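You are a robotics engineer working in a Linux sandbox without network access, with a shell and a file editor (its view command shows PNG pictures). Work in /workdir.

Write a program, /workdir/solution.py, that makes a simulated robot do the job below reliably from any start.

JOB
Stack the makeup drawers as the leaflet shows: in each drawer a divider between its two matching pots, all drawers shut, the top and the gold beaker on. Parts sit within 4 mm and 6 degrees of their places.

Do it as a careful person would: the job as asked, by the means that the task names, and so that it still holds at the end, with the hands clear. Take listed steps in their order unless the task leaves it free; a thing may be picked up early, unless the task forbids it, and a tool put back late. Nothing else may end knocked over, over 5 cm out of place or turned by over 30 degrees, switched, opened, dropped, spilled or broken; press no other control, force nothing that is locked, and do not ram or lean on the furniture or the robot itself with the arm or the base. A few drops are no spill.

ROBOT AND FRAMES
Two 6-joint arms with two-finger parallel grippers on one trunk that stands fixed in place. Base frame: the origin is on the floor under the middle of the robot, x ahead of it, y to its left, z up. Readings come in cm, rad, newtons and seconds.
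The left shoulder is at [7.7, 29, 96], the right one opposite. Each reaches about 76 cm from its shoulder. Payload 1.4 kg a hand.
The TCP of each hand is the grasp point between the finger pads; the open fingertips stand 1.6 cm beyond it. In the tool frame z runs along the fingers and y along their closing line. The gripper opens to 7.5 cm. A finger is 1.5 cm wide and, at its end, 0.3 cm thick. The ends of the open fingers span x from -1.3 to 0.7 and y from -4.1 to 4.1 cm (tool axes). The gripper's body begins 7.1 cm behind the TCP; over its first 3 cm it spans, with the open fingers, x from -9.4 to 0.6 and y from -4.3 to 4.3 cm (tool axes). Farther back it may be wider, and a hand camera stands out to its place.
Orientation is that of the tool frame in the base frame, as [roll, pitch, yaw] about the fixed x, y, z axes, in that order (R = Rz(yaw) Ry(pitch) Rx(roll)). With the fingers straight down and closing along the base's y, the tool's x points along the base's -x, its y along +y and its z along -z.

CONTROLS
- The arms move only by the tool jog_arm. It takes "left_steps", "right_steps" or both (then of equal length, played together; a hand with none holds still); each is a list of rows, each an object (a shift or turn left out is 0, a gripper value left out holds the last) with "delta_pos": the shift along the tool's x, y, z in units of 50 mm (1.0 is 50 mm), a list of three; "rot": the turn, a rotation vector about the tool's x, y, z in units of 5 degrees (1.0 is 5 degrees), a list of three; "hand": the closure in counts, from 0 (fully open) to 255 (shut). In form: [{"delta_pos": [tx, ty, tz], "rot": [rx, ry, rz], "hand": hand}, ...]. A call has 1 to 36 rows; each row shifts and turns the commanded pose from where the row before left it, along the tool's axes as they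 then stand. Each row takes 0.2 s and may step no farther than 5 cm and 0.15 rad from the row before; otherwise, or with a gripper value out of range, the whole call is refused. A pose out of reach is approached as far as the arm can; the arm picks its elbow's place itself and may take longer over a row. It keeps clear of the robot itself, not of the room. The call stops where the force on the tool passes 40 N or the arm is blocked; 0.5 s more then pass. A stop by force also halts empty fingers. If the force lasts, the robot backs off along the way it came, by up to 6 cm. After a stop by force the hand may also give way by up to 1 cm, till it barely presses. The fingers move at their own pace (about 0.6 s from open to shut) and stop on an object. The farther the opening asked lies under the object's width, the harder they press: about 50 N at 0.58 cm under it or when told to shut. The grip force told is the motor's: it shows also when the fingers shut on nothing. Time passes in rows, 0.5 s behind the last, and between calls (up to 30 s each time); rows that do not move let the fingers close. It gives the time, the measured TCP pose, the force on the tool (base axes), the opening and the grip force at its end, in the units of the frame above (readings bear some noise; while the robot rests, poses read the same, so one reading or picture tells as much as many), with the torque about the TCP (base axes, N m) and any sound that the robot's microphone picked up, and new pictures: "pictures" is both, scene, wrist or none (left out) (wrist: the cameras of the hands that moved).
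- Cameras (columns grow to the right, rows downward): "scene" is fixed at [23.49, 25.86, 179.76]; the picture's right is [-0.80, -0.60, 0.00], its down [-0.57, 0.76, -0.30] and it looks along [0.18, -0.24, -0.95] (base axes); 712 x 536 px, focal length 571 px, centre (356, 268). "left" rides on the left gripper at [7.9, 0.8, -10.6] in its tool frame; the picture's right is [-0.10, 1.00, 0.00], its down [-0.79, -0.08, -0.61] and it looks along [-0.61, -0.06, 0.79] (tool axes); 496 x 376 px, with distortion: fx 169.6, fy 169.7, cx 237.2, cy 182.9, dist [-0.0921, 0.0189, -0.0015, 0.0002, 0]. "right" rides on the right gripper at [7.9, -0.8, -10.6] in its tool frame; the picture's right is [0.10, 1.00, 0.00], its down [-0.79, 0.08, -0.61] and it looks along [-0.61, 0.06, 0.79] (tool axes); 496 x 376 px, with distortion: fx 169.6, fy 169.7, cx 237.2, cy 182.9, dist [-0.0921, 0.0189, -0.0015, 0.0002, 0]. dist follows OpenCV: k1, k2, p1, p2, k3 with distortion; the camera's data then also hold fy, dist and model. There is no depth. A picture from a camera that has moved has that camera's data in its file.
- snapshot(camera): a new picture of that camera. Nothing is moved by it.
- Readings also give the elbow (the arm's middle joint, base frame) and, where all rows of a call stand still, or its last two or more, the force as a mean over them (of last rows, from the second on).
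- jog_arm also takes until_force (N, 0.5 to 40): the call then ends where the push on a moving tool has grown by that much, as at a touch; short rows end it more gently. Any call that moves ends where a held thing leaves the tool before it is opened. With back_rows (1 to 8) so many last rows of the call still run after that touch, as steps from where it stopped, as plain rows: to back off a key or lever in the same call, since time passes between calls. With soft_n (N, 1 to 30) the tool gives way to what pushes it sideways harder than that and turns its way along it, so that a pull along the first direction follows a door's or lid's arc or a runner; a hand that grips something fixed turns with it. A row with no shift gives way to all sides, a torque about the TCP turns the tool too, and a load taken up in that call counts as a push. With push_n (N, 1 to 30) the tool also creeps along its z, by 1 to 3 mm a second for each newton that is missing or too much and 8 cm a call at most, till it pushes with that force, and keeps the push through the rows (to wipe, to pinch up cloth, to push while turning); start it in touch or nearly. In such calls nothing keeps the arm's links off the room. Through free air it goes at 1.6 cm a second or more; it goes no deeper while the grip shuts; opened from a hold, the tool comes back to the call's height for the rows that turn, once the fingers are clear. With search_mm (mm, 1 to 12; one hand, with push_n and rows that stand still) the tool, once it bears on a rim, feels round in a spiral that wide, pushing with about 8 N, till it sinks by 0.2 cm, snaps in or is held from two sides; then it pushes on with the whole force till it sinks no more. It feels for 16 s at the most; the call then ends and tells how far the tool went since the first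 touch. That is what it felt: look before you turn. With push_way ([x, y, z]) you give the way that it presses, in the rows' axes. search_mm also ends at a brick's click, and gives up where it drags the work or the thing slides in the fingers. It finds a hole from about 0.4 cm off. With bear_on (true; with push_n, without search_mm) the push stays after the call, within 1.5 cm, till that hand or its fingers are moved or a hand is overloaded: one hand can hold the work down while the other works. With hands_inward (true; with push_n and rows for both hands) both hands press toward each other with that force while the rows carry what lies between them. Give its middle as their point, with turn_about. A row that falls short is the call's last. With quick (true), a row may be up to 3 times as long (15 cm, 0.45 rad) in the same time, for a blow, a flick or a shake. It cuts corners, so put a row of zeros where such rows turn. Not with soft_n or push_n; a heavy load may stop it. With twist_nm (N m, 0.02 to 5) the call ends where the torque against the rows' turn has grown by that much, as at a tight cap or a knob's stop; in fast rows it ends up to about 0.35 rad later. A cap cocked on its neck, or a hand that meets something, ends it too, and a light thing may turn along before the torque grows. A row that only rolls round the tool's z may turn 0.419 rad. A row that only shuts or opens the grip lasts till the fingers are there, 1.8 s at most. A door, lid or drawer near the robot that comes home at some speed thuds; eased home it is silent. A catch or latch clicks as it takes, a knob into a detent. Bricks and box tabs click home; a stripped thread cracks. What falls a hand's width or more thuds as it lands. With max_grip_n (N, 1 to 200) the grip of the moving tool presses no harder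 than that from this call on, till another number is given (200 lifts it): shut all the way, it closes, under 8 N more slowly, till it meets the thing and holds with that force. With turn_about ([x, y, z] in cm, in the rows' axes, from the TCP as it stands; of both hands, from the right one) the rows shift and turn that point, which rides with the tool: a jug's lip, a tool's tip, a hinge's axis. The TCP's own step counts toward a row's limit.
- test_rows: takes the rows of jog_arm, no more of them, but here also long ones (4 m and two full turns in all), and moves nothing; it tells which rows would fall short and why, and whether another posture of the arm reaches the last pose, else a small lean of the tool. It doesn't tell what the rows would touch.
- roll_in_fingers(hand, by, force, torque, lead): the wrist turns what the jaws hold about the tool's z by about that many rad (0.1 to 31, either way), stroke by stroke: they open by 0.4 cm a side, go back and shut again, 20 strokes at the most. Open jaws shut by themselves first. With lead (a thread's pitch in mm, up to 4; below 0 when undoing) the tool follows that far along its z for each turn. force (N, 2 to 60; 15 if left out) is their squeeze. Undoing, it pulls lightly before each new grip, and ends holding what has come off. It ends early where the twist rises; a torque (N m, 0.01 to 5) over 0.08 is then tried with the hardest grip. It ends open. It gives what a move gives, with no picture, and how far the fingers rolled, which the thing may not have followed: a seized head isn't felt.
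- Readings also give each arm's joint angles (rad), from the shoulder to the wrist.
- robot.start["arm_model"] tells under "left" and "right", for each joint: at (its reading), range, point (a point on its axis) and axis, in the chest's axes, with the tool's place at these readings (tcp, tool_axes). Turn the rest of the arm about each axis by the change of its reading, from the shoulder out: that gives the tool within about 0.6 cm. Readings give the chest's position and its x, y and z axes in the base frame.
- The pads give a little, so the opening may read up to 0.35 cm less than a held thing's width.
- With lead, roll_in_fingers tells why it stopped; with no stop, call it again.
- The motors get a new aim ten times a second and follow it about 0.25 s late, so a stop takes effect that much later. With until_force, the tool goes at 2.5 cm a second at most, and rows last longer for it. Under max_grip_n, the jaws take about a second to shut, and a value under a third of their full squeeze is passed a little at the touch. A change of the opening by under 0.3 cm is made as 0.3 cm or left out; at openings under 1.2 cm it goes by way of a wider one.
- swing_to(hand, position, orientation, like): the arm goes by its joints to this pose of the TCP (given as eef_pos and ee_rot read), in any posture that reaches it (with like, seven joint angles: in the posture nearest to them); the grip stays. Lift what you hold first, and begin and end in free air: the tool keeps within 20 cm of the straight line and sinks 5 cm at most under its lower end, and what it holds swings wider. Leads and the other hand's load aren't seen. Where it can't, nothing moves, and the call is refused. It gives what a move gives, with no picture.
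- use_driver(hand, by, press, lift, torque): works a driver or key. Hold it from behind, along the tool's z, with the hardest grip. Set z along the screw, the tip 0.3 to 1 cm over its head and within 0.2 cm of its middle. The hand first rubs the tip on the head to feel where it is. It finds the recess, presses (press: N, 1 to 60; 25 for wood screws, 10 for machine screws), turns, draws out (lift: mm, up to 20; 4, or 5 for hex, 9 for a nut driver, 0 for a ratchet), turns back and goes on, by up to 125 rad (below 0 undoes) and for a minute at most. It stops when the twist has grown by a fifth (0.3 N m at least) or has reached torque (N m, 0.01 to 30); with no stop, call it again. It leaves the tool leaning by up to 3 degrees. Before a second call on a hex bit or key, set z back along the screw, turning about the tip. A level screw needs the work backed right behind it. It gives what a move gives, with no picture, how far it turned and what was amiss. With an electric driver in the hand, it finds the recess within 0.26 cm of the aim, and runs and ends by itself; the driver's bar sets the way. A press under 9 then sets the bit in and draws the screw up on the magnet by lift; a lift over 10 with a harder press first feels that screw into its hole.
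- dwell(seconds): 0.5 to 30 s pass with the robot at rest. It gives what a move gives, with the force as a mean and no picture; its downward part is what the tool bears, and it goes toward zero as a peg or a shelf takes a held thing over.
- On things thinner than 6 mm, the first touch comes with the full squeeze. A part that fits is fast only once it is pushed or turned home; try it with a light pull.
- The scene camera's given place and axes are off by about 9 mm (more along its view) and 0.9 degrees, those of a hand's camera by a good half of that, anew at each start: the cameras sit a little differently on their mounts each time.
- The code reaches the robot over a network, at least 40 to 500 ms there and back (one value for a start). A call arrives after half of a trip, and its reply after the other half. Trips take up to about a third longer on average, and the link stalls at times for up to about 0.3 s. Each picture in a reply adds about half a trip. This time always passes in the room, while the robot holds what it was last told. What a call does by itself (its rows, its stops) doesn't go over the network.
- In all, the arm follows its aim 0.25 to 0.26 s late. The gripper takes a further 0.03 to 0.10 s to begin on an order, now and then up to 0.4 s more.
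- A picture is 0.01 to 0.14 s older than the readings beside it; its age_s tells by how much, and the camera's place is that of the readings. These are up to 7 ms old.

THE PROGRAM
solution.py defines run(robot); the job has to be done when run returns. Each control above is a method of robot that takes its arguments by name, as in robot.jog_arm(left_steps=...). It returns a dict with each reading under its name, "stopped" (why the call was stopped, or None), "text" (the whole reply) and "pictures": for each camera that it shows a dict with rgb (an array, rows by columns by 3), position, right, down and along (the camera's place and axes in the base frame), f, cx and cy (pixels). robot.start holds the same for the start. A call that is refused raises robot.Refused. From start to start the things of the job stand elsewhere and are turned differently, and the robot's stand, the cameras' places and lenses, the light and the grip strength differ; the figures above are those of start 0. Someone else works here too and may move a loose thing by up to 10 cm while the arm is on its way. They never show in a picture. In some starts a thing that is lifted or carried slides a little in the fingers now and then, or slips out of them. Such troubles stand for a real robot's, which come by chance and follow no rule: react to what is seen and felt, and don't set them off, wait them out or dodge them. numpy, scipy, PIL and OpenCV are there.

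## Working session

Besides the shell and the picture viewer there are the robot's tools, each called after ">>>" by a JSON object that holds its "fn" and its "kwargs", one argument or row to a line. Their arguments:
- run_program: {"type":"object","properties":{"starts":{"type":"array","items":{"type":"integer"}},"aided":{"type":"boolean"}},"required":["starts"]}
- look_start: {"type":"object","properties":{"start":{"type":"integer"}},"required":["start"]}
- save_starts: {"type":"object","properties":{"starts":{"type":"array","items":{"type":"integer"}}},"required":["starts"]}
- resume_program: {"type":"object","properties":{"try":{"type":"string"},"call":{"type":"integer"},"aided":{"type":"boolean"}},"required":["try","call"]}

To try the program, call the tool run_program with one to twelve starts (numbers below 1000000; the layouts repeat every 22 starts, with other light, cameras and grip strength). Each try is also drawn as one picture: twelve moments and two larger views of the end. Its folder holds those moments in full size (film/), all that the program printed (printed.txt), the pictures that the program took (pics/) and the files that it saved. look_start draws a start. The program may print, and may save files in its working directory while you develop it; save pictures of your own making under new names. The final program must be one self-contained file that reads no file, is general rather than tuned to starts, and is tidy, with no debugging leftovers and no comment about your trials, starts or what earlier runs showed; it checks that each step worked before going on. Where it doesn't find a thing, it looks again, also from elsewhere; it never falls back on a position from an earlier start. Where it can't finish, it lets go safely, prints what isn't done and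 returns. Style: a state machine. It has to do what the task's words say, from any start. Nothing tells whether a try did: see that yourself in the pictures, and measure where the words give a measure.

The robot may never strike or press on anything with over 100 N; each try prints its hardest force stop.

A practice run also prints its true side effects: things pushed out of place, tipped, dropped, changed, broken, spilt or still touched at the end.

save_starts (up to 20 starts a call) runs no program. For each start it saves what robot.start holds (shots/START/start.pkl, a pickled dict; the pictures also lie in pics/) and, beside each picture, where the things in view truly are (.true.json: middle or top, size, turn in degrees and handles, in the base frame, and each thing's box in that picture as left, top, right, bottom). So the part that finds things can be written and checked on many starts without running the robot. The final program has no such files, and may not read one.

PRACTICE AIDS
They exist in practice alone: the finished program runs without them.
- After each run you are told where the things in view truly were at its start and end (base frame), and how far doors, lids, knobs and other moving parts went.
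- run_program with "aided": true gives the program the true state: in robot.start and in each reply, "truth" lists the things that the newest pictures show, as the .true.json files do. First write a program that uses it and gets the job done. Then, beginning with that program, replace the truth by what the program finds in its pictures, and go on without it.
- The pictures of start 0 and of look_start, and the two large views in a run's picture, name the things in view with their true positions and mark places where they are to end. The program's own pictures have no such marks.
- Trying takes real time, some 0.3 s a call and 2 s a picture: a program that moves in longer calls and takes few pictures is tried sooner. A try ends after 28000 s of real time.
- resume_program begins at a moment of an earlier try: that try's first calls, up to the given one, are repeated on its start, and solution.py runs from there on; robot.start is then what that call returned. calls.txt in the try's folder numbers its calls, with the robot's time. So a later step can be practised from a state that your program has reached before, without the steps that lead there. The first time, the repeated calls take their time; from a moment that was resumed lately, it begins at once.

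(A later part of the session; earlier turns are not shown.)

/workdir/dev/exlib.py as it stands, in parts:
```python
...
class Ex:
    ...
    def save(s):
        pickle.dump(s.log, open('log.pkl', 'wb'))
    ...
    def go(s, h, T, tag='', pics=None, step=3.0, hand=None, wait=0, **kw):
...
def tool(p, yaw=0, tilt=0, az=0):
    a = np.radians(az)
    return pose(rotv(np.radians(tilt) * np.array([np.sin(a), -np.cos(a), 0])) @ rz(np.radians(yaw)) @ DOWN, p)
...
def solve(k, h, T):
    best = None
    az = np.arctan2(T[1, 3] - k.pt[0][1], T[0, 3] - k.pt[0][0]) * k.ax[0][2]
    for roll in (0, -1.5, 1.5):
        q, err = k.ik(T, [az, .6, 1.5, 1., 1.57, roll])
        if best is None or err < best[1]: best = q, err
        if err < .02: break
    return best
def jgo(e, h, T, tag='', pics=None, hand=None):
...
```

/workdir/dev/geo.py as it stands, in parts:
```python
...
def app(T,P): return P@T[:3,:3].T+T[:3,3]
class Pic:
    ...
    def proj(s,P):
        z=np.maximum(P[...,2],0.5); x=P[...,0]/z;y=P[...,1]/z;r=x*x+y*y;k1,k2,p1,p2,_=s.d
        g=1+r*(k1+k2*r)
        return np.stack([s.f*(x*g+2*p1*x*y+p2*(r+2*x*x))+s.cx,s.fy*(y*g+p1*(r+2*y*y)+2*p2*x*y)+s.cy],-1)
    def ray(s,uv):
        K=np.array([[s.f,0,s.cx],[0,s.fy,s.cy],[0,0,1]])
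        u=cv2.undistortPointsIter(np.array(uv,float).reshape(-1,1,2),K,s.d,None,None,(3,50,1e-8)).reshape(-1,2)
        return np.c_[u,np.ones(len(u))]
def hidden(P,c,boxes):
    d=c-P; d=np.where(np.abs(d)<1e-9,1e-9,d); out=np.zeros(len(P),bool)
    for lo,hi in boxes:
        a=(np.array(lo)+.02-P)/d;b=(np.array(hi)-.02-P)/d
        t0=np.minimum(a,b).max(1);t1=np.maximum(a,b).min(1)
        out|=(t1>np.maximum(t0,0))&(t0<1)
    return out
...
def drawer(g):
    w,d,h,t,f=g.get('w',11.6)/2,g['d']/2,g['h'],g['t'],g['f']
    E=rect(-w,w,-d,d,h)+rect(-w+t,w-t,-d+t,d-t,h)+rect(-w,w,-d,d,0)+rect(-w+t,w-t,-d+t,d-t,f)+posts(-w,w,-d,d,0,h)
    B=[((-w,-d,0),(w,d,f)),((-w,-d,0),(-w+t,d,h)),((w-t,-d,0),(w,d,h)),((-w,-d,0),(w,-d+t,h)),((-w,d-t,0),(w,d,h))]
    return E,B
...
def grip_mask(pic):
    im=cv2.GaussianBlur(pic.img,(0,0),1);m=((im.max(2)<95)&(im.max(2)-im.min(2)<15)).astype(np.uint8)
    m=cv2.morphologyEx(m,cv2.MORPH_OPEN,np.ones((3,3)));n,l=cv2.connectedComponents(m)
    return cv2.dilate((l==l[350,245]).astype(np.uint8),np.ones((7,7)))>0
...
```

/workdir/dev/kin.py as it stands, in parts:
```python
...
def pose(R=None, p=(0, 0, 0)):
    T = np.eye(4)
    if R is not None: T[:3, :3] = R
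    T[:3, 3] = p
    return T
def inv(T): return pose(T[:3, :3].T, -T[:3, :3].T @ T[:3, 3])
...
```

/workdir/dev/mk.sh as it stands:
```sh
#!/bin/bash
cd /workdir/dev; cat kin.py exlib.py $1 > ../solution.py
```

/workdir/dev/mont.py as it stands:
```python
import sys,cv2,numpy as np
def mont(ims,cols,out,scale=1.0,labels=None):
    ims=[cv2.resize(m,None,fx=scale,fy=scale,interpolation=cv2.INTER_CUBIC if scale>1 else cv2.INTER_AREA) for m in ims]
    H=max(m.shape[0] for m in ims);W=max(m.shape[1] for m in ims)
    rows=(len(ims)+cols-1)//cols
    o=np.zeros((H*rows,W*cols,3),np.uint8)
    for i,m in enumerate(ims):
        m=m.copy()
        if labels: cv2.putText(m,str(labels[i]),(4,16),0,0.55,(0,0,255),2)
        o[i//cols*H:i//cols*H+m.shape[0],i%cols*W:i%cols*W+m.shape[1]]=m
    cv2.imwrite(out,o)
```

```bash
cd /workdir/dev
cat > fin1.py <<'EOF'
from geo import *
from mont import *
import pickle
np.set_printoptions(precision=2,suppress=True,linewidth=200)
def tcp(r, side): return pose(Rot.from_euler('xyz', r[side + '_ee_rot']).as_matrix(), r[side + '_eef_pos'])
out={};ims=[]
for st in (14,1,20):
  L=pickle.load(open(f'../runs/005_start{st}/log.pkl','rb'))
  for h in('left','right'):
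    R=[r for t,r,c in L if t in('cal','back') and h in r['pictures']]
    mean=np.mean([r['pictures'][h]['rgb'].astype(np.float32) for r in R],0)
    out[st,h]=(mean,[(r[h+'_width'],r['pictures'][h],inv(tcp(r,h))@Pic(r['pictures'][h]).T) for t,r,c in L if t in('open','hand') and h in r['pictures']])
    print(out[st,h][1][0][2][:3].ravel().round(3))
pickle.dump(out,open('../tmp/fin.pkl','wb'))
g=lambda m:np.clip(255*(m/255.)**.7*1.5,0,255).astype(np.uint8)
cv2.imwrite('../tmp/a.png',cv2.resize(g(out[14,'left'][0][145:305,100:400,::-1]),None,fx=6,fy=6,interpolation=cv2.INTER_CUBIC))
EOF
python3 fin1.py
```

```text
[ -0.1   -0.79  -0.61   7.9    0.99  -0.08  -0.06   0.81  -0.    -0.61   0.79 -10.55]
[  0.1   -0.79  -0.61   7.95   0.99   0.08   0.06  -0.78  -0.    -0.61   0.79 -10.56]
[ -0.1   -0.79  -0.61   7.64   0.99  -0.08  -0.06   0.76   0.    -0.61   0.79 -10.16]
[  0.1   -0.79  -0.61   7.96   0.99   0.08   0.06  -0.79  -0.    -0.61   0.79 -10.57]
[ -0.1   -0.79  -0.61   7.92   0.99  -0.08  -0.06   0.83  -0.    -0.61   0.79 -10.58]
[  0.1   -0.79  -0.61   7.98   0.99   0.08   0.06  -0.77  -0.    -0.61   0.79 -10.55]
```

View /workdir/tmp/a.png

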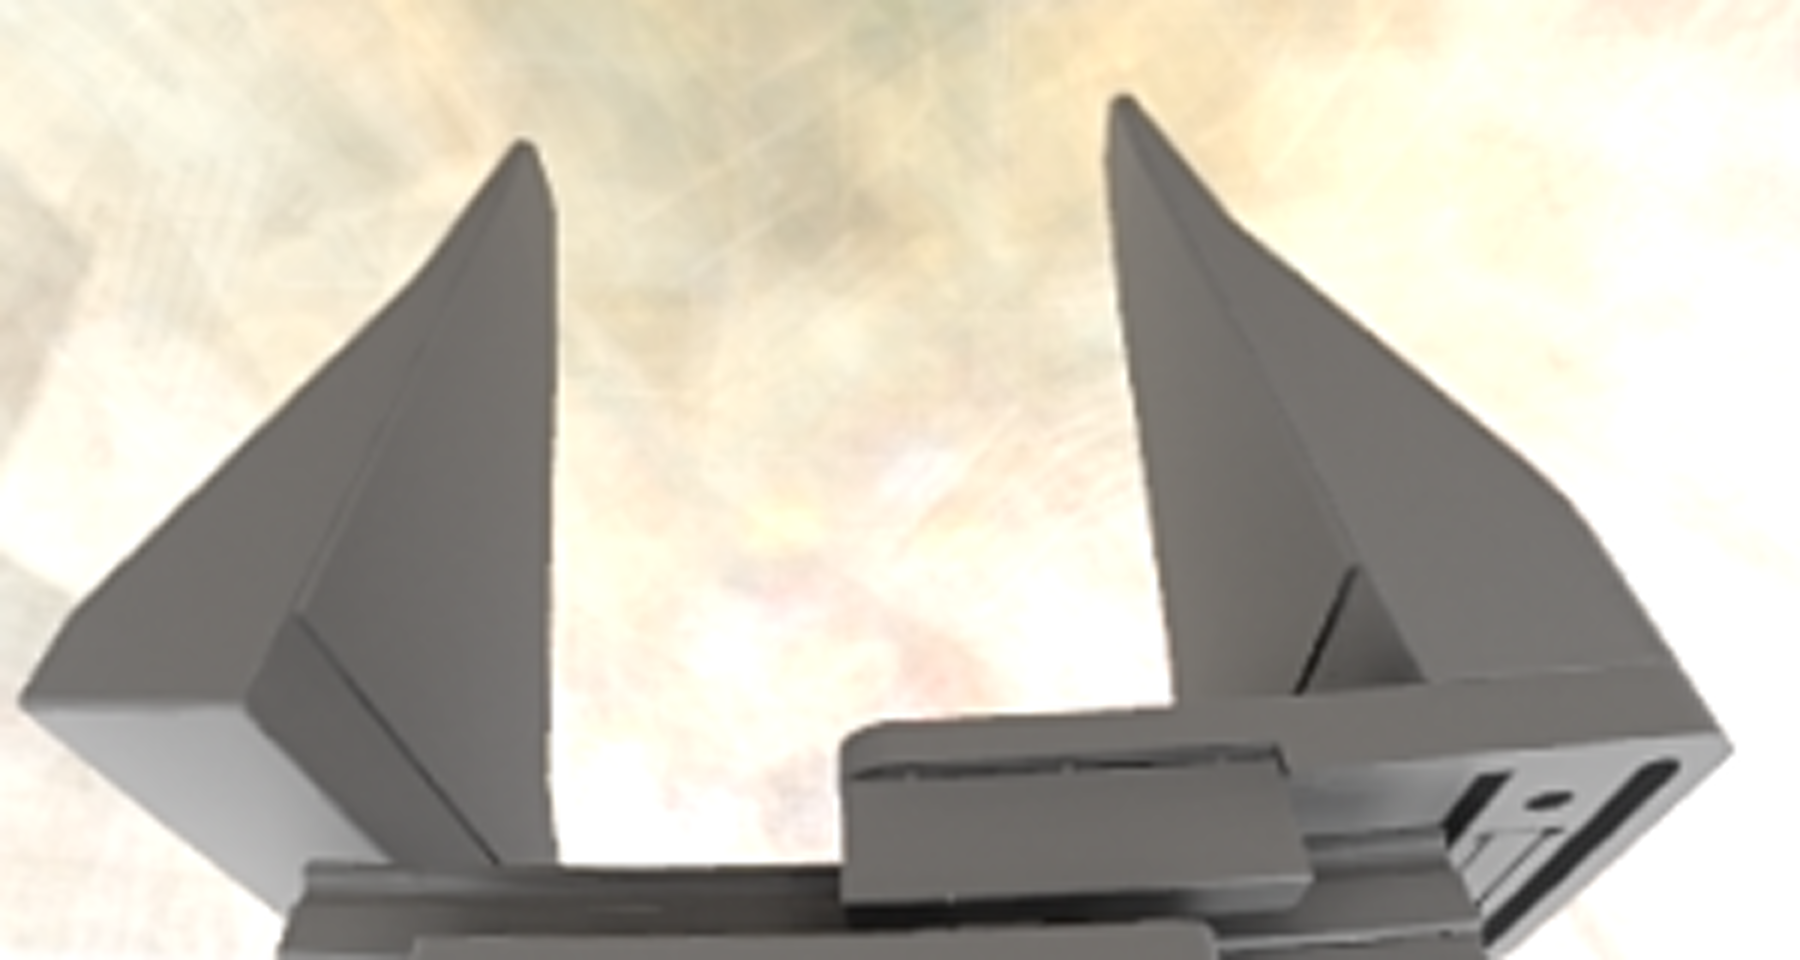

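```bash
cd /workdir/dev; cat > e4.py <<'EOF'
def run(robot):
    e = Ex(robot)
    jgo(e, 'left', tool([30, 45, 99]))
    jgo(e, 'right', tool([38, -25, 99]))
    z = np.array([.5, .866, 0]); y = np.array([0, 0, -1.])
    for sgn in (1, -1):
        T = pose(np.c_[np.cross(y * sgn, z), y * sgn, z], [42, -2, 88])
        print(solve(e.kin['right'], 'right', T))
    T = pose(np.c_[np.cross(y, z), y, z], [42, -2, 88])
    jgo(e, 'right', T, '!r', hand=0)
    jgo(e, 'left', tool([38, 12, 100], 60))
    jgo(e, 'left', tool([44, 3, 97], 60), '!l', 'both')
    e.go('right', T, '!r', hand=255, wait=4)
    jgo(e, 'left', tool([44, 3, 93], 60), '!l', 'both')
    jgo(e, 'left', tool([38, 1, 99], 60), '!l', 'both')
    jgo(e, 'left', tool([30, 45, 99]), 'h', 'both')
    e.save()
EOF
./mk.sh e4.py; python3 -c "
import pickle
from geo import *
def tcp(r, side): return pose(Rot.from_euler('xyz', r[side + '_ee_rot']).as_matrix(), r[side + '_eef_pos'])
G,objs,views=pickle.load(open('../tmp/cal2.pkl','rb'))
for st in (1,14):
  for h in ('left','right'):
    m=np.array([(inv(tcp(v['r'],h))@v['pic'])[:3,3] for v in views if v['st']==st and v['h']==h]);print(m.mean(0),m.std(0))
"
```

```text
[  7.69845362   0.76364094 -10.14697328] [0.02928519 0.03171613 0.01689192]
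[  7.96157159  -0.76711774 -10.58459497] [0.02511288 0.02309615 0.01755546]
[  7.94933335   0.79141146 -10.56696517] [0.04644488 0.03427367 0.01604616]
[  7.96500682  -0.75762394 -10.5628031 ] [0.02493581 0.0269591  0.02062859]
```

>>> {"fn": "run_program", "kwargs": {
  "starts": [14]
}}

```text
start 14: the program ran to its end; ended at 20 s after 11 calls; force stops 0; side effects: none; picture: runs/007_start14/film.png
truly, at the start (base frame, cm): drawer tower base middle [58.8, -1.7, 78.1], turned -102.0 degrees; makeup drawer middle [50.9, 33.1, 76.6], turned -89.0 degrees; drawer divider middle [55.9, -19.3, 76.7], turned -89.0 degrees; face balm pot middle [39.9, -18.5, 76.1], turned -89.0 degrees; face balm pot middle [46.9, -25.4, 76.1], turned -89.0 degrees; stacking frame middle [64.4, 15.8, 77.5], turned -89.0 degrees; makeup drawer middle [51.9, 15.7, 76.6], turned -89.0 degrees; drawer divider middle [55.9, -23.3, 76.7], turned -89.0 degrees; eye shadow pot middle [40.0, -32.5, 76.1], turned -89.0 degrees; eye shadow pot middle [46.9, -18.4, 76.1], turned -89.0 degrees; stacking frame middle [34.8, 12.6, 77.5], turned -88.0 degrees; makeup drawer middle [39.1, 33.0, 76.6], turned -89.0 degrees; drawer divider middle [56.0, -27.3, 76.7], turned -89.0 degrees; lip balm pot middle [38.3, -26.5, 76.1], turned 150.0 degrees; lip balm pot middle [46.9, -33.5, 76.1], turned 24.0 degrees; tower top middle [64.2, 33.3, 76.7], turned -89.0 degrees
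truly, at the end (base frame, cm): drawer tower base middle [58.8, -1.7, 78.1], turned -102.0 degrees; makeup drawer middle [50.9, 33.1, 76.6], turned -89.0 degrees; drawer divider middle [55.9, -19.3, 76.7], turned -89.0 degrees; face balm pot middle [39.9, -18.5, 76.1], turned -89.0 degrees; face balm pot middle [46.9, -25.4, 76.1], turned -89.0 degrees; stacking frame middle [64.4, 15.8, 77.5], turned -89.0 degrees; makeup drawer middle [51.9, 15.7, 76.6], turned -89.0 degrees; drawer divider middle [55.9, -23.3, 76.7], turned -89.0 degrees; eye shadow pot middle [40.0, -32.5, 76.1], turned -89.0 degrees; eye shadow pot middle [46.9, -18.4, 76.1], turned -89.0 degrees; stacking frame middle [34.8, 12.6, 77.5], turned -88.0 degrees; makeup drawer middle [39.1, 33.0, 76.6], turned -89.0 degrees; drawer divider middle [56.0, -27.3, 76.7], turned -89.0 degrees; lip balm pot middle [38.3, -26.5, 76.1], turned 150.0 degrees; lip balm pot middle [46.9, -33.5, 76.1], turned 24.0 degrees; tower top middle [64.2, 33.3, 76.7], turned -89.0 degrees
(array([ 0.58,  0.84,  2.61, -1.54,  1.11, -1.57]), np.float64(10.951487399640072))
(array([ 0.35,  0.87,  2.36, -1.54,  0.87,  1.57]), np.float64(3.2987346154551203))
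unreachable !r [42. -2. 88.]
unreachable !l [44.  3. 97.]
!r right t 13.9 cmd [42. -2. 88.] err [-0.66 -3.63  1.84] [  4.34  17.59 -17.32] F [-3.7, -0.6, 3.8] w 0.0 None
!l left t 15.9 cmd [44.  3. 93.] err [-0.1  -0.08 -0.13] [-0.11  0.03  0.02] F [-11.2, 7.8, -3.9] w 7.51 None
unreachable !l [38.  1. 99.]
```

```bash
cd /workdir/dev; python3 -c "
import pickle
from geo import *
from mont import *
L=pickle.load(open('../runs/007_start14/log.pkl','rb'))
P=[p for t,r,c in L[1:] for k,p in (r.get('pictures') or {}).items()]
print(len(P),[p['rgb'].shape for p in P])
g=lambda m:(255*(m/255.)**.7).astype(np.uint8)[...,::-1]
w=[p for p in P if p['rgb'].shape[0]<400][0];s=[p for p in P if p['rgb'].shape[0]>400][-1]
mont([g(w['rgb']),g(s['rgb'][100:476,216:712])],2,'../tmp/a.png',1.8)
"
```

```text
4 [(536, 712, 3), (376, 496, 3), (536, 712, 3), (376, 496, 3)]
```

View /workdir/tmp/a.png

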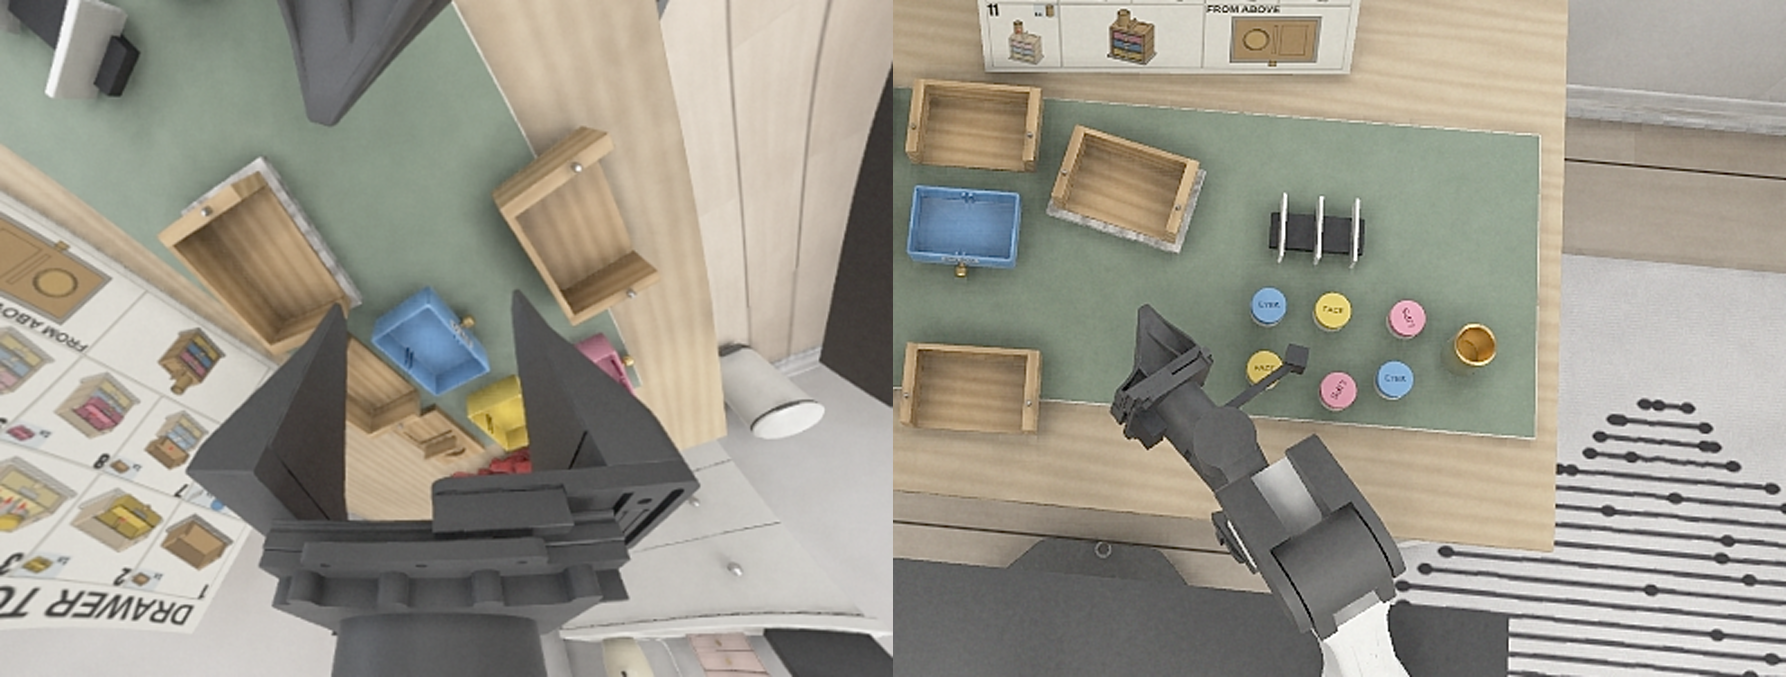

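```bash
cd /workdir/dev; cat > fin2.py <<'EOF'
from geo import *
import pickle
np.set_printoptions(precision=2,suppress=True,linewidth=200)
out=pickle.load(open('../tmp/fin.pkl','rb'));w,p,M=out[14,'left'][1][0];pic=Pic(p)
uv=lambda a:(np.array(a,float)+.5)/6-.5+[100,145]
tips=uv([(523,142),(1123,95)])
f=lambda x:(pic.proj(app(inv(pose(None,x)@M),np.array([[.4,-3.85,1.6],[.4,3.85,1.6]])))-tips).ravel()
r=least_squares(f,np.zeros(3));print(r.x,r.fun);C=pose(None,r.x)@M
def back(pts,ax,val):
    d=pic.ray(uv(pts))@C[:3,:3].T;return C[:3,3]+d*((val-C[ax,3])/d[:,ax])[:,None]
print('L back',back([(556,205),(556,400),(551,600),(551,800)],1,-3.75).tolist())
print('R back',back([(1105,155),(1128,350),(1175,700)],1,3.75).round(2).tolist())
print('L front',back([(510,170),(420,335),(300,610),(248,705)],1,-3.75).round(2).tolist())
print('R front',back([(1135,135),(1357,565),(1425,680)],1,3.75).round(2).tolist())
print('L outer',back([(505,158),(412,288),(75,608),(20,703)],0,.55).round(2).tolist())
print('R outer',back([(1232,220),(1565,495),(1675,660),(1733,748)],0,.55).round(2).tolist())
EOF
python3 fin2.py
```

```text
[-0.78 -0.06  1.09] [ 0.02  0.26 -0.02 -0.25]
L back [[-0.7456444001615345, -3.75, 1.7908476589875413], [-2.4080385989321815, -3.75, -0.30282811071814564], [-3.7687141294276927, -3.75, -2.4348731365425778], [-5.119211903696824, -3.75, -4.337628387997719]]
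R back [[-0.68, 3.75, 1.84], [-2.39, 3.75, -0.12], [-4.75, 3.75, -3.64]]
L front [[0.58, -3.75, 0.72], [0.88, -3.75, -2.5], [0.89, -3.75, -5.47], [1.01, -3.75, -6.27]]
R front [[0.45, 3.75, 0.57], [0.97, 3.75, -5.61], [1.17, 3.75, -6.56]]
L outer [[0.55, -3.91, 1.05], [0.55, -4.32, -1.38], [0.55, -6.02, -5.2], [0.55, -6.0, -6.02]]
R outer [[0.55, 4.29, -1.28], [0.55, 5.74, -4.92], [0.55, 5.75, -6.29], [0.55, 5.75, -6.89]]
```

```bash
cd /workdir/dev
cat > pl.py <<'EOF'
from geo import *
from mont import *
import pickle
from cal1 import F
G,objs,views=pickle.load(open('../tmp/cal2.pkl','rb'))
Ls={st:pickle.load(open(f'../runs/005_start{st}/log.pkl','rb')) for st in (1,14,20)}
for v in views: v['P']=Pic(Ls[v['st']][v['i']][1]['pictures'][v['h']]);v['m']=grip_mask(v['P'])
def plane(Ts,o,a,b,na,nb,res,B=(),pw=4,maxd=40):
    u,w=np.meshgrid(np.arange(na/res)*res,np.arange(nb/res)*res);P=(np.array(o)+u[...,None]*a+w[...,None]*b).reshape(-1,3);n=np.cross(b,a)
    S=0;Wt=1e-12
    for st,T in Ts:
        for v in views:
            if v['st']!=st: continue
            A=inv(v['T'])@T;c=inv(A)[:3,3];d=c-P.mean(0);dist=np.linalg.norm(d);cs=d@n/dist
            if cs<.3 or dist>maxd: continue
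            Pc=app(A,P);q=v['P'].proj(Pc).astype(np.float32);ok=(Pc[:,2]>3)&(q[:,0]>1)&(q[:,1]>1)&(q[:,0]<494)&(q[:,1]<374)
            ok[ok]=~v['m'][q[ok,1].astype(int),q[ok,0].astype(int)];ok&=~hidden(P+n*.05,c,B)
            im=cv2.remap(v['P'].img,q[:,0].reshape(u.shape),q[:,1].reshape(u.shape),cv2.INTER_CUBIC);wt=(ok.reshape(u.shape)*(cs*20/dist)**pw)[...,None]
            S=S+im*wt;Wt=Wt+wt
    im=S/Wt;im=np.clip(im/np.percentile(im,99)*250,0,255).astype(np.uint8)[...,::-1].copy()
    k=int(round(1/res));im[::k,:6]=255;im[:6,::k]=255
    return im
X,Y,Z=np.eye(3)
if __name__=='__main__':
    dr=[(st,T) for k,T,_,st in objs if k=='drawer' and T[0,3]<45];B=drawer(G['drawer'])[1]
    ims=[plane(dr,[-2,3.35,4],X,-Z,4,4.5,.01,B),plane(dr,[-2,4.5,2.7],X,-Y,4,4.5,.01,B),plane(dr,[-2,-2,2.7],X,-Y,4,4.5,.01),plane(dr,[-2,-2,1.6],X,-Y,4,4.5,.01),plane(dr,[-2,-5.5,4],X,-Z,4,4.5,.01)]
    dv=[(st,T) for k,T,_,st in objs if k=='divider' and -24<T[1,3]<-20]
    im2=[plane(dv,[-6,4.5,z],X,-Y,12,9,.025) for z in (.8,3.1)]
    bk=[(1,pose(None,[44,-39,0]))]
    im2+=[plane(bk,[-6,5,z],X,-Y,12,9,.025) for z in (82,83.)]
    mont(ims,5,'../tmp/a.png',.9);mont(im2,4,'../tmp/b.png')
EOF
time python3 pl.py
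```

```text
/workdir/dev/pl.py:20: RuntimeWarning: invalid value encountered in scalar divide
  im=S/Wt;im=np.clip(im/np.percentile(im,99)*250,0,255).astype(np.uint8)[...,::-1].copy()
/workdir/dev/pl.py:20: RuntimeWarning: invalid value encountered in cast
  im=S/Wt;im=np.clip(im/np.percentile(im,99)*250,0,255).astype(np.uint8)[...,::-1].copy()
Traceback (most recent call last):
  File "/workdir/dev/pl.py", line 26, in <module>
    ims=[plane(dr,[-2,3.35,4],X,-Z,4,4.5,.01,B),plane(dr,[-2,4.5,2.7],X,-Y,4,4.5,.01,B),plane(dr,[-2,-2,2.7],X,-Y,4,4.5,.01),plane(dr,[-2,-2,1.6],X,-Y,4,4.5,.01),plane(dr,[-2,-5.5,4],X,-Z,4,4.5,.01)]
                                                                                                                                                                  ~~~~~^^^^^^^^^^^^^^^^^^^^^^^^^^^^^^^
  File "/workdir/dev/pl.py", line 20, in plane
    im=S/Wt;im=np.clip(im/np.percentile(im,99)*250,0,255).astype(np.uint8)[...,::-1].copy()
               ~~~~~~~~~~~~~~~~~~~~~~~~~~~~~~~~~~~~~~~~~~~~~~~~~~~~~~~~~~~^^^^^^^^^^
IndexError: invalid index to scalar variable.

real	0m22.705s
user	0m37.233s
sys	0m1.357s
```

View /workdir/tmp/a.png

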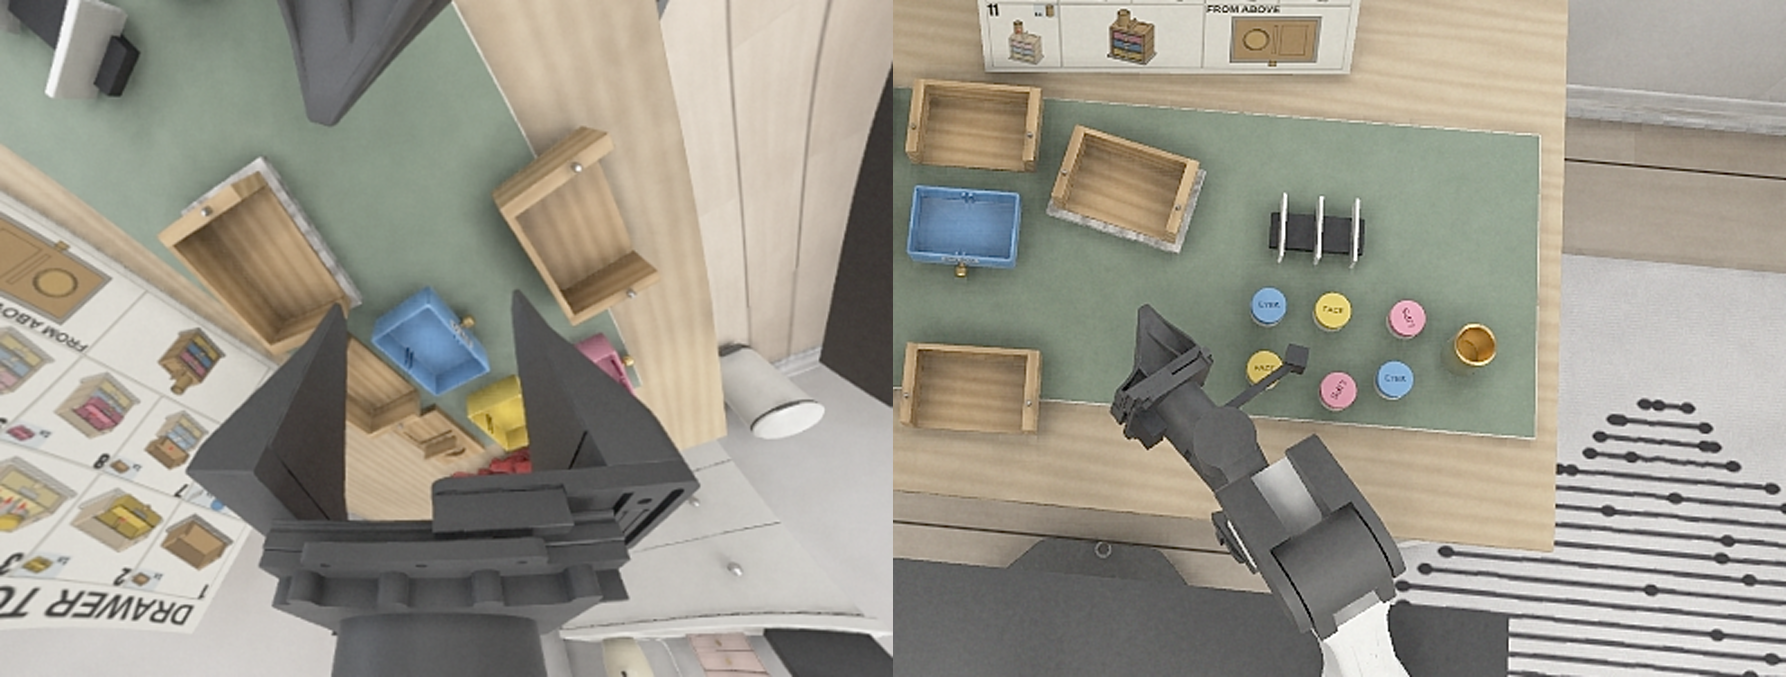

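View /workdir/tmp/b.png

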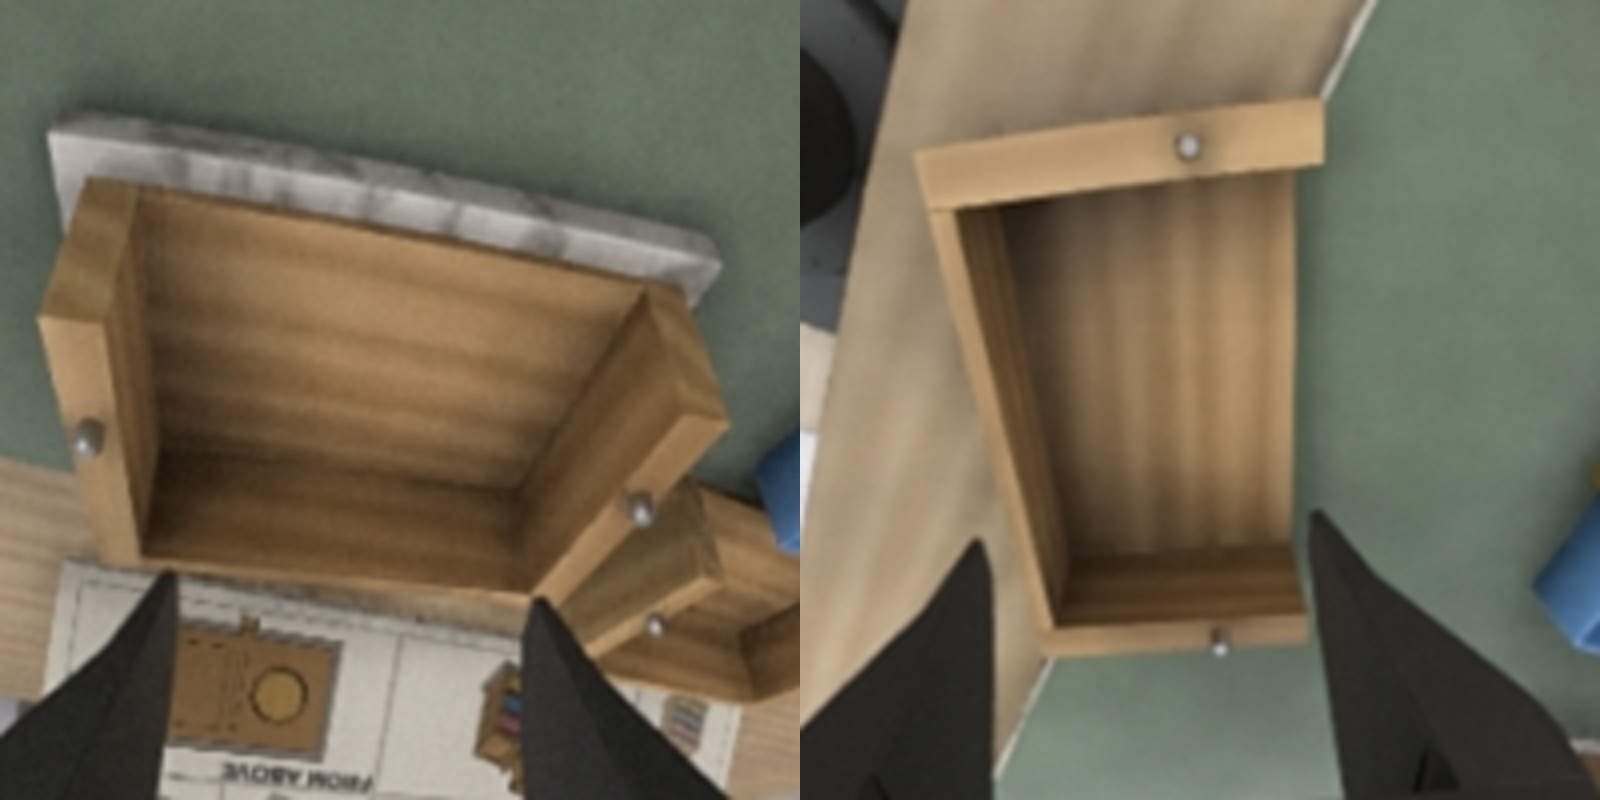

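```bash
cd /workdir; ls; ls dev; wc -l dev/*.py; cat dev/kin.py dev/exlib.py
```

```text
dev
pics
runs
shots
solution.py
start0
tmp
cal1.py
cal2.py
cal3.py
cal4.py
cal5.py
e1.py
e2.py
e3.py
e4.py
exlib.py
fin1.py
fin2.py
geo.py
kin.py
m1.py
m2.py
mk.sh
mont.py
pl.py
t1.py
v.py
   47 dev/cal1.py
   44 dev/cal2.py
   27 dev/cal3.py
   14 dev/cal4.py
   40 dev/cal5.py
   30 dev/e1.py
   22 dev/e2.py
   23 dev/e3.py
   17 dev/e4.py
   60 dev/exlib.py
   16 dev/fin1.py
   16 dev/fin2.py
  137 dev/geo.py
   50 dev/kin.py
   21 dev/m1.py
   34 dev/m2.py
   11 dev/mont.py
   31 dev/pl.py
   20 dev/t1.py
    7 dev/v.py
  667 total
import numpy as np
from scipy.spatial.transform import Rotation as Rot

def rotv(v):
    v = np.asarray(v, float); a = np.linalg.norm(v)
    if a < 1e-12: return np.eye(3)
    x, y, z = v / a
    K = np.array([[0, -z, y], [z, 0, -x], [-y, x, 0]])
    return np.eye(3) + np.sin(a) * K + (1 - np.cos(a)) * K @ K
def logr(R): return Rot.from_matrix(R).as_rotvec()
def pose(R=None, p=(0, 0, 0)):
    T = np.eye(4)
    if R is not None: T[:3, :3] = R
    T[:3, 3] = p
    return T
def inv(T): return pose(T[:3, :3].T, -T[:3, :3].T @ T[:3, 3])
def rz(a): return rotv([0, 0, a])
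DOWN = np.diag([-1., 1, -1])

class Kin:
    def __init__(s, start, side):
        m = start['arm_model'][side]
        s.idx = [0, 1, 3, 4, 5, 6]
        s.at = np.array(m['at'])[s.idx]; s.rng = np.array(m['range'])[s.idx]
        c = np.array(start['chest position'])
        s.pt = np.array(m['point'])[s.idx] + c
        ax = np.array(m['axis'])[s.idx]; s.ax = ax / np.linalg.norm(ax, axis=1)[:, None]
        U, _, Vt = np.linalg.svd(np.array(m['tool_axes']).T)
        s.T0 = pose(U @ Vt, np.array(m['tcp']) + c)
    def fk(s, q, jac=False):
        T = np.eye(4); P = []; A = []
        for i in range(6):
            P.append(T[:3, :3] @ s.pt[i] + T[:3, 3]); A.append(T[:3, :3] @ s.ax[i])
            R = rotv(s.ax[i] * (q[i] - s.at[i]))
            T = T @ pose(R, s.pt[i] - R @ s.pt[i])
        T = T @ s.T0
        if not jac: return T
        P = np.array(P); A = np.array(A)
        return T, np.vstack([np.cross(A, T[:3, 3] - P).T, A.T]), P
    def ik(s, T, q=None, n=60):
        q = s.at.copy() if q is None else np.array(q, float)
        W = np.array([1, 1, 1, 20, 20, 20.])
        for _ in range(n):
            F, J, _p = s.fk(q, True)
            e = np.r_[T[:3, 3] - F[:3, 3], logr(T[:3, :3] @ F[:3, :3].T)] * W
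            if np.linalg.norm(e) < 0.01: break
            J = J * W[:, None]
            d = np.linalg.solve(J.T @ J + 1.0 * np.eye(6), J.T @ e)
            q = np.clip(q + d * min(1, 0.4 / np.abs(d).max()), s.rng[:, 0], s.rng[:, 1])
        return q, np.linalg.norm(e)
import pickle, time
np.set_printoptions(precision=2, suppress=True, linewidth=200)
def tcp(r, side):
    return pose(Rot.from_euler('xyz', r[side + '_ee_rot']).as_matrix(), r[side + '_eef_pos'])
class Ex:
    def __init__(s, robot):
        s.robot = robot; s.last = robot.start; s.log = []
        s.kin = {h: Kin(robot.start, h) for h in ('left', 'right')} if 'arm_model' in robot.start else None
        s.cmd = {h: tcp(robot.start, h) for h in ('left', 'right')}
        s.rec('start', robot.start)
    def rec(s, tag, r):
        s.log.append((tag, r, {h: T.copy() for h, T in s.cmd.items()}))
    def save(s):
        pickle.dump(s.log, open('log.pkl', 'wb'))
    def rows(s, T0, T1, step=3.0, astep=0.12, hand=None):
        d = T1[:3, 3] - T0[:3, 3]; w = logr(T0[:3, :3].T @ T1[:3, :3])
        n = int(max(1, np.ceil(np.linalg.norm(d) / step), np.ceil(np.linalg.norm(w) / astep)))
        out = []; R = T0[:3, :3]
        for i in range(n):
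            out.append({'delta_pos': list(map(float, R.T @ d / n / 5)), 'rot': list(map(float, np.degrees(w) / n / 5))})
            if hand is not None: out[-1]['hand'] = hand
            R = R @ rotv(w / n)
        return out
    def go(s, h, T, tag='', pics=None, step=3.0, hand=None, wait=0, **kw):
        rows = s.rows(s.cmd[h], T, step, hand=hand) + [{}] * wait
        while rows:
            part, rows = rows[:36], rows[36:]
            a = dict(kw)
            if pics and not rows: a['pictures'] = pics
            r = s.robot.jog_arm(**{h + '_steps': part}, **a)
        s.cmd[h] = T.copy(); s.last = r
        M = tcp(r, h)
        if tag.startswith('!'): print(tag, h, 't', r['t'], 'cmd', T[:3, 3], 'err', M[:3, 3] - T[:3, 3], np.degrees(logr(M[:3, :3] @ T[:3, :3].T)), 'F', r[h + '_contact_force'], 'w', r[h + '_width'], r['stopped'])
        s.rec(tag, r)
        return r
def tool(p, yaw=0, tilt=0, az=0):
    a = np.radians(az)
    return pose(rotv(np.radians(tilt) * np.array([np.sin(a), -np.cos(a), 0])) @ rz(np.radians(yaw)) @ DOWN, p)
def joints(r, h): return np.array(r[h + '_joint angles'])[[0, 1, 3, 4, 5, 6]]
def solve(k, h, T):
    best = None
    az = np.arctan2(T[1, 3] - k.pt[0][1], T[0, 3] - k.pt[0][0]) * k.ax[0][2]
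    for roll in (0, -1.5, 1.5):
        q, err = k.ik(T, [az, .6, 1.5, 1., 1.57, roll])
        if best is None or err < best[1]: best = q, err
        if err < .02: break
    return best
def jgo(e, h, T, tag='', pics=None, hand=None):
    k = e.kin[h]; q0, _ = k.ik(e.cmd[h], joints(e.last, h)); q1, err = solve(k, h, T)
    if err > .1: print('unreachable', tag, T[:3, 3]); return None
    n = 1
    while True:
        Ts = [e.cmd[h]] + [k.fk(q0 + (q1 - q0) * (i + 1) / n) for i in range(n)]
        if all(np.linalg.norm(a[:3, 3] - b[:3, 3]) < 4.5 and np.linalg.norm(logr(a[:3, :3].T @ b[:3, :3])) < .14 for a, b in zip(Ts, Ts[1:])): break
        n += 1
    rows = [e.rows(a, b, 5, .15, hand)[0] for a, b in zip(Ts, Ts[1:-1])]
    while rows:
        e.last = e.robot.jog_arm(**{h + '_steps': rows[:36]}); rows = rows[36:]
    e.cmd[h] = Ts[-2]
    return e.go(h, Ts[-1], tag, pics, step=5, hand=hand, wait=1)
```

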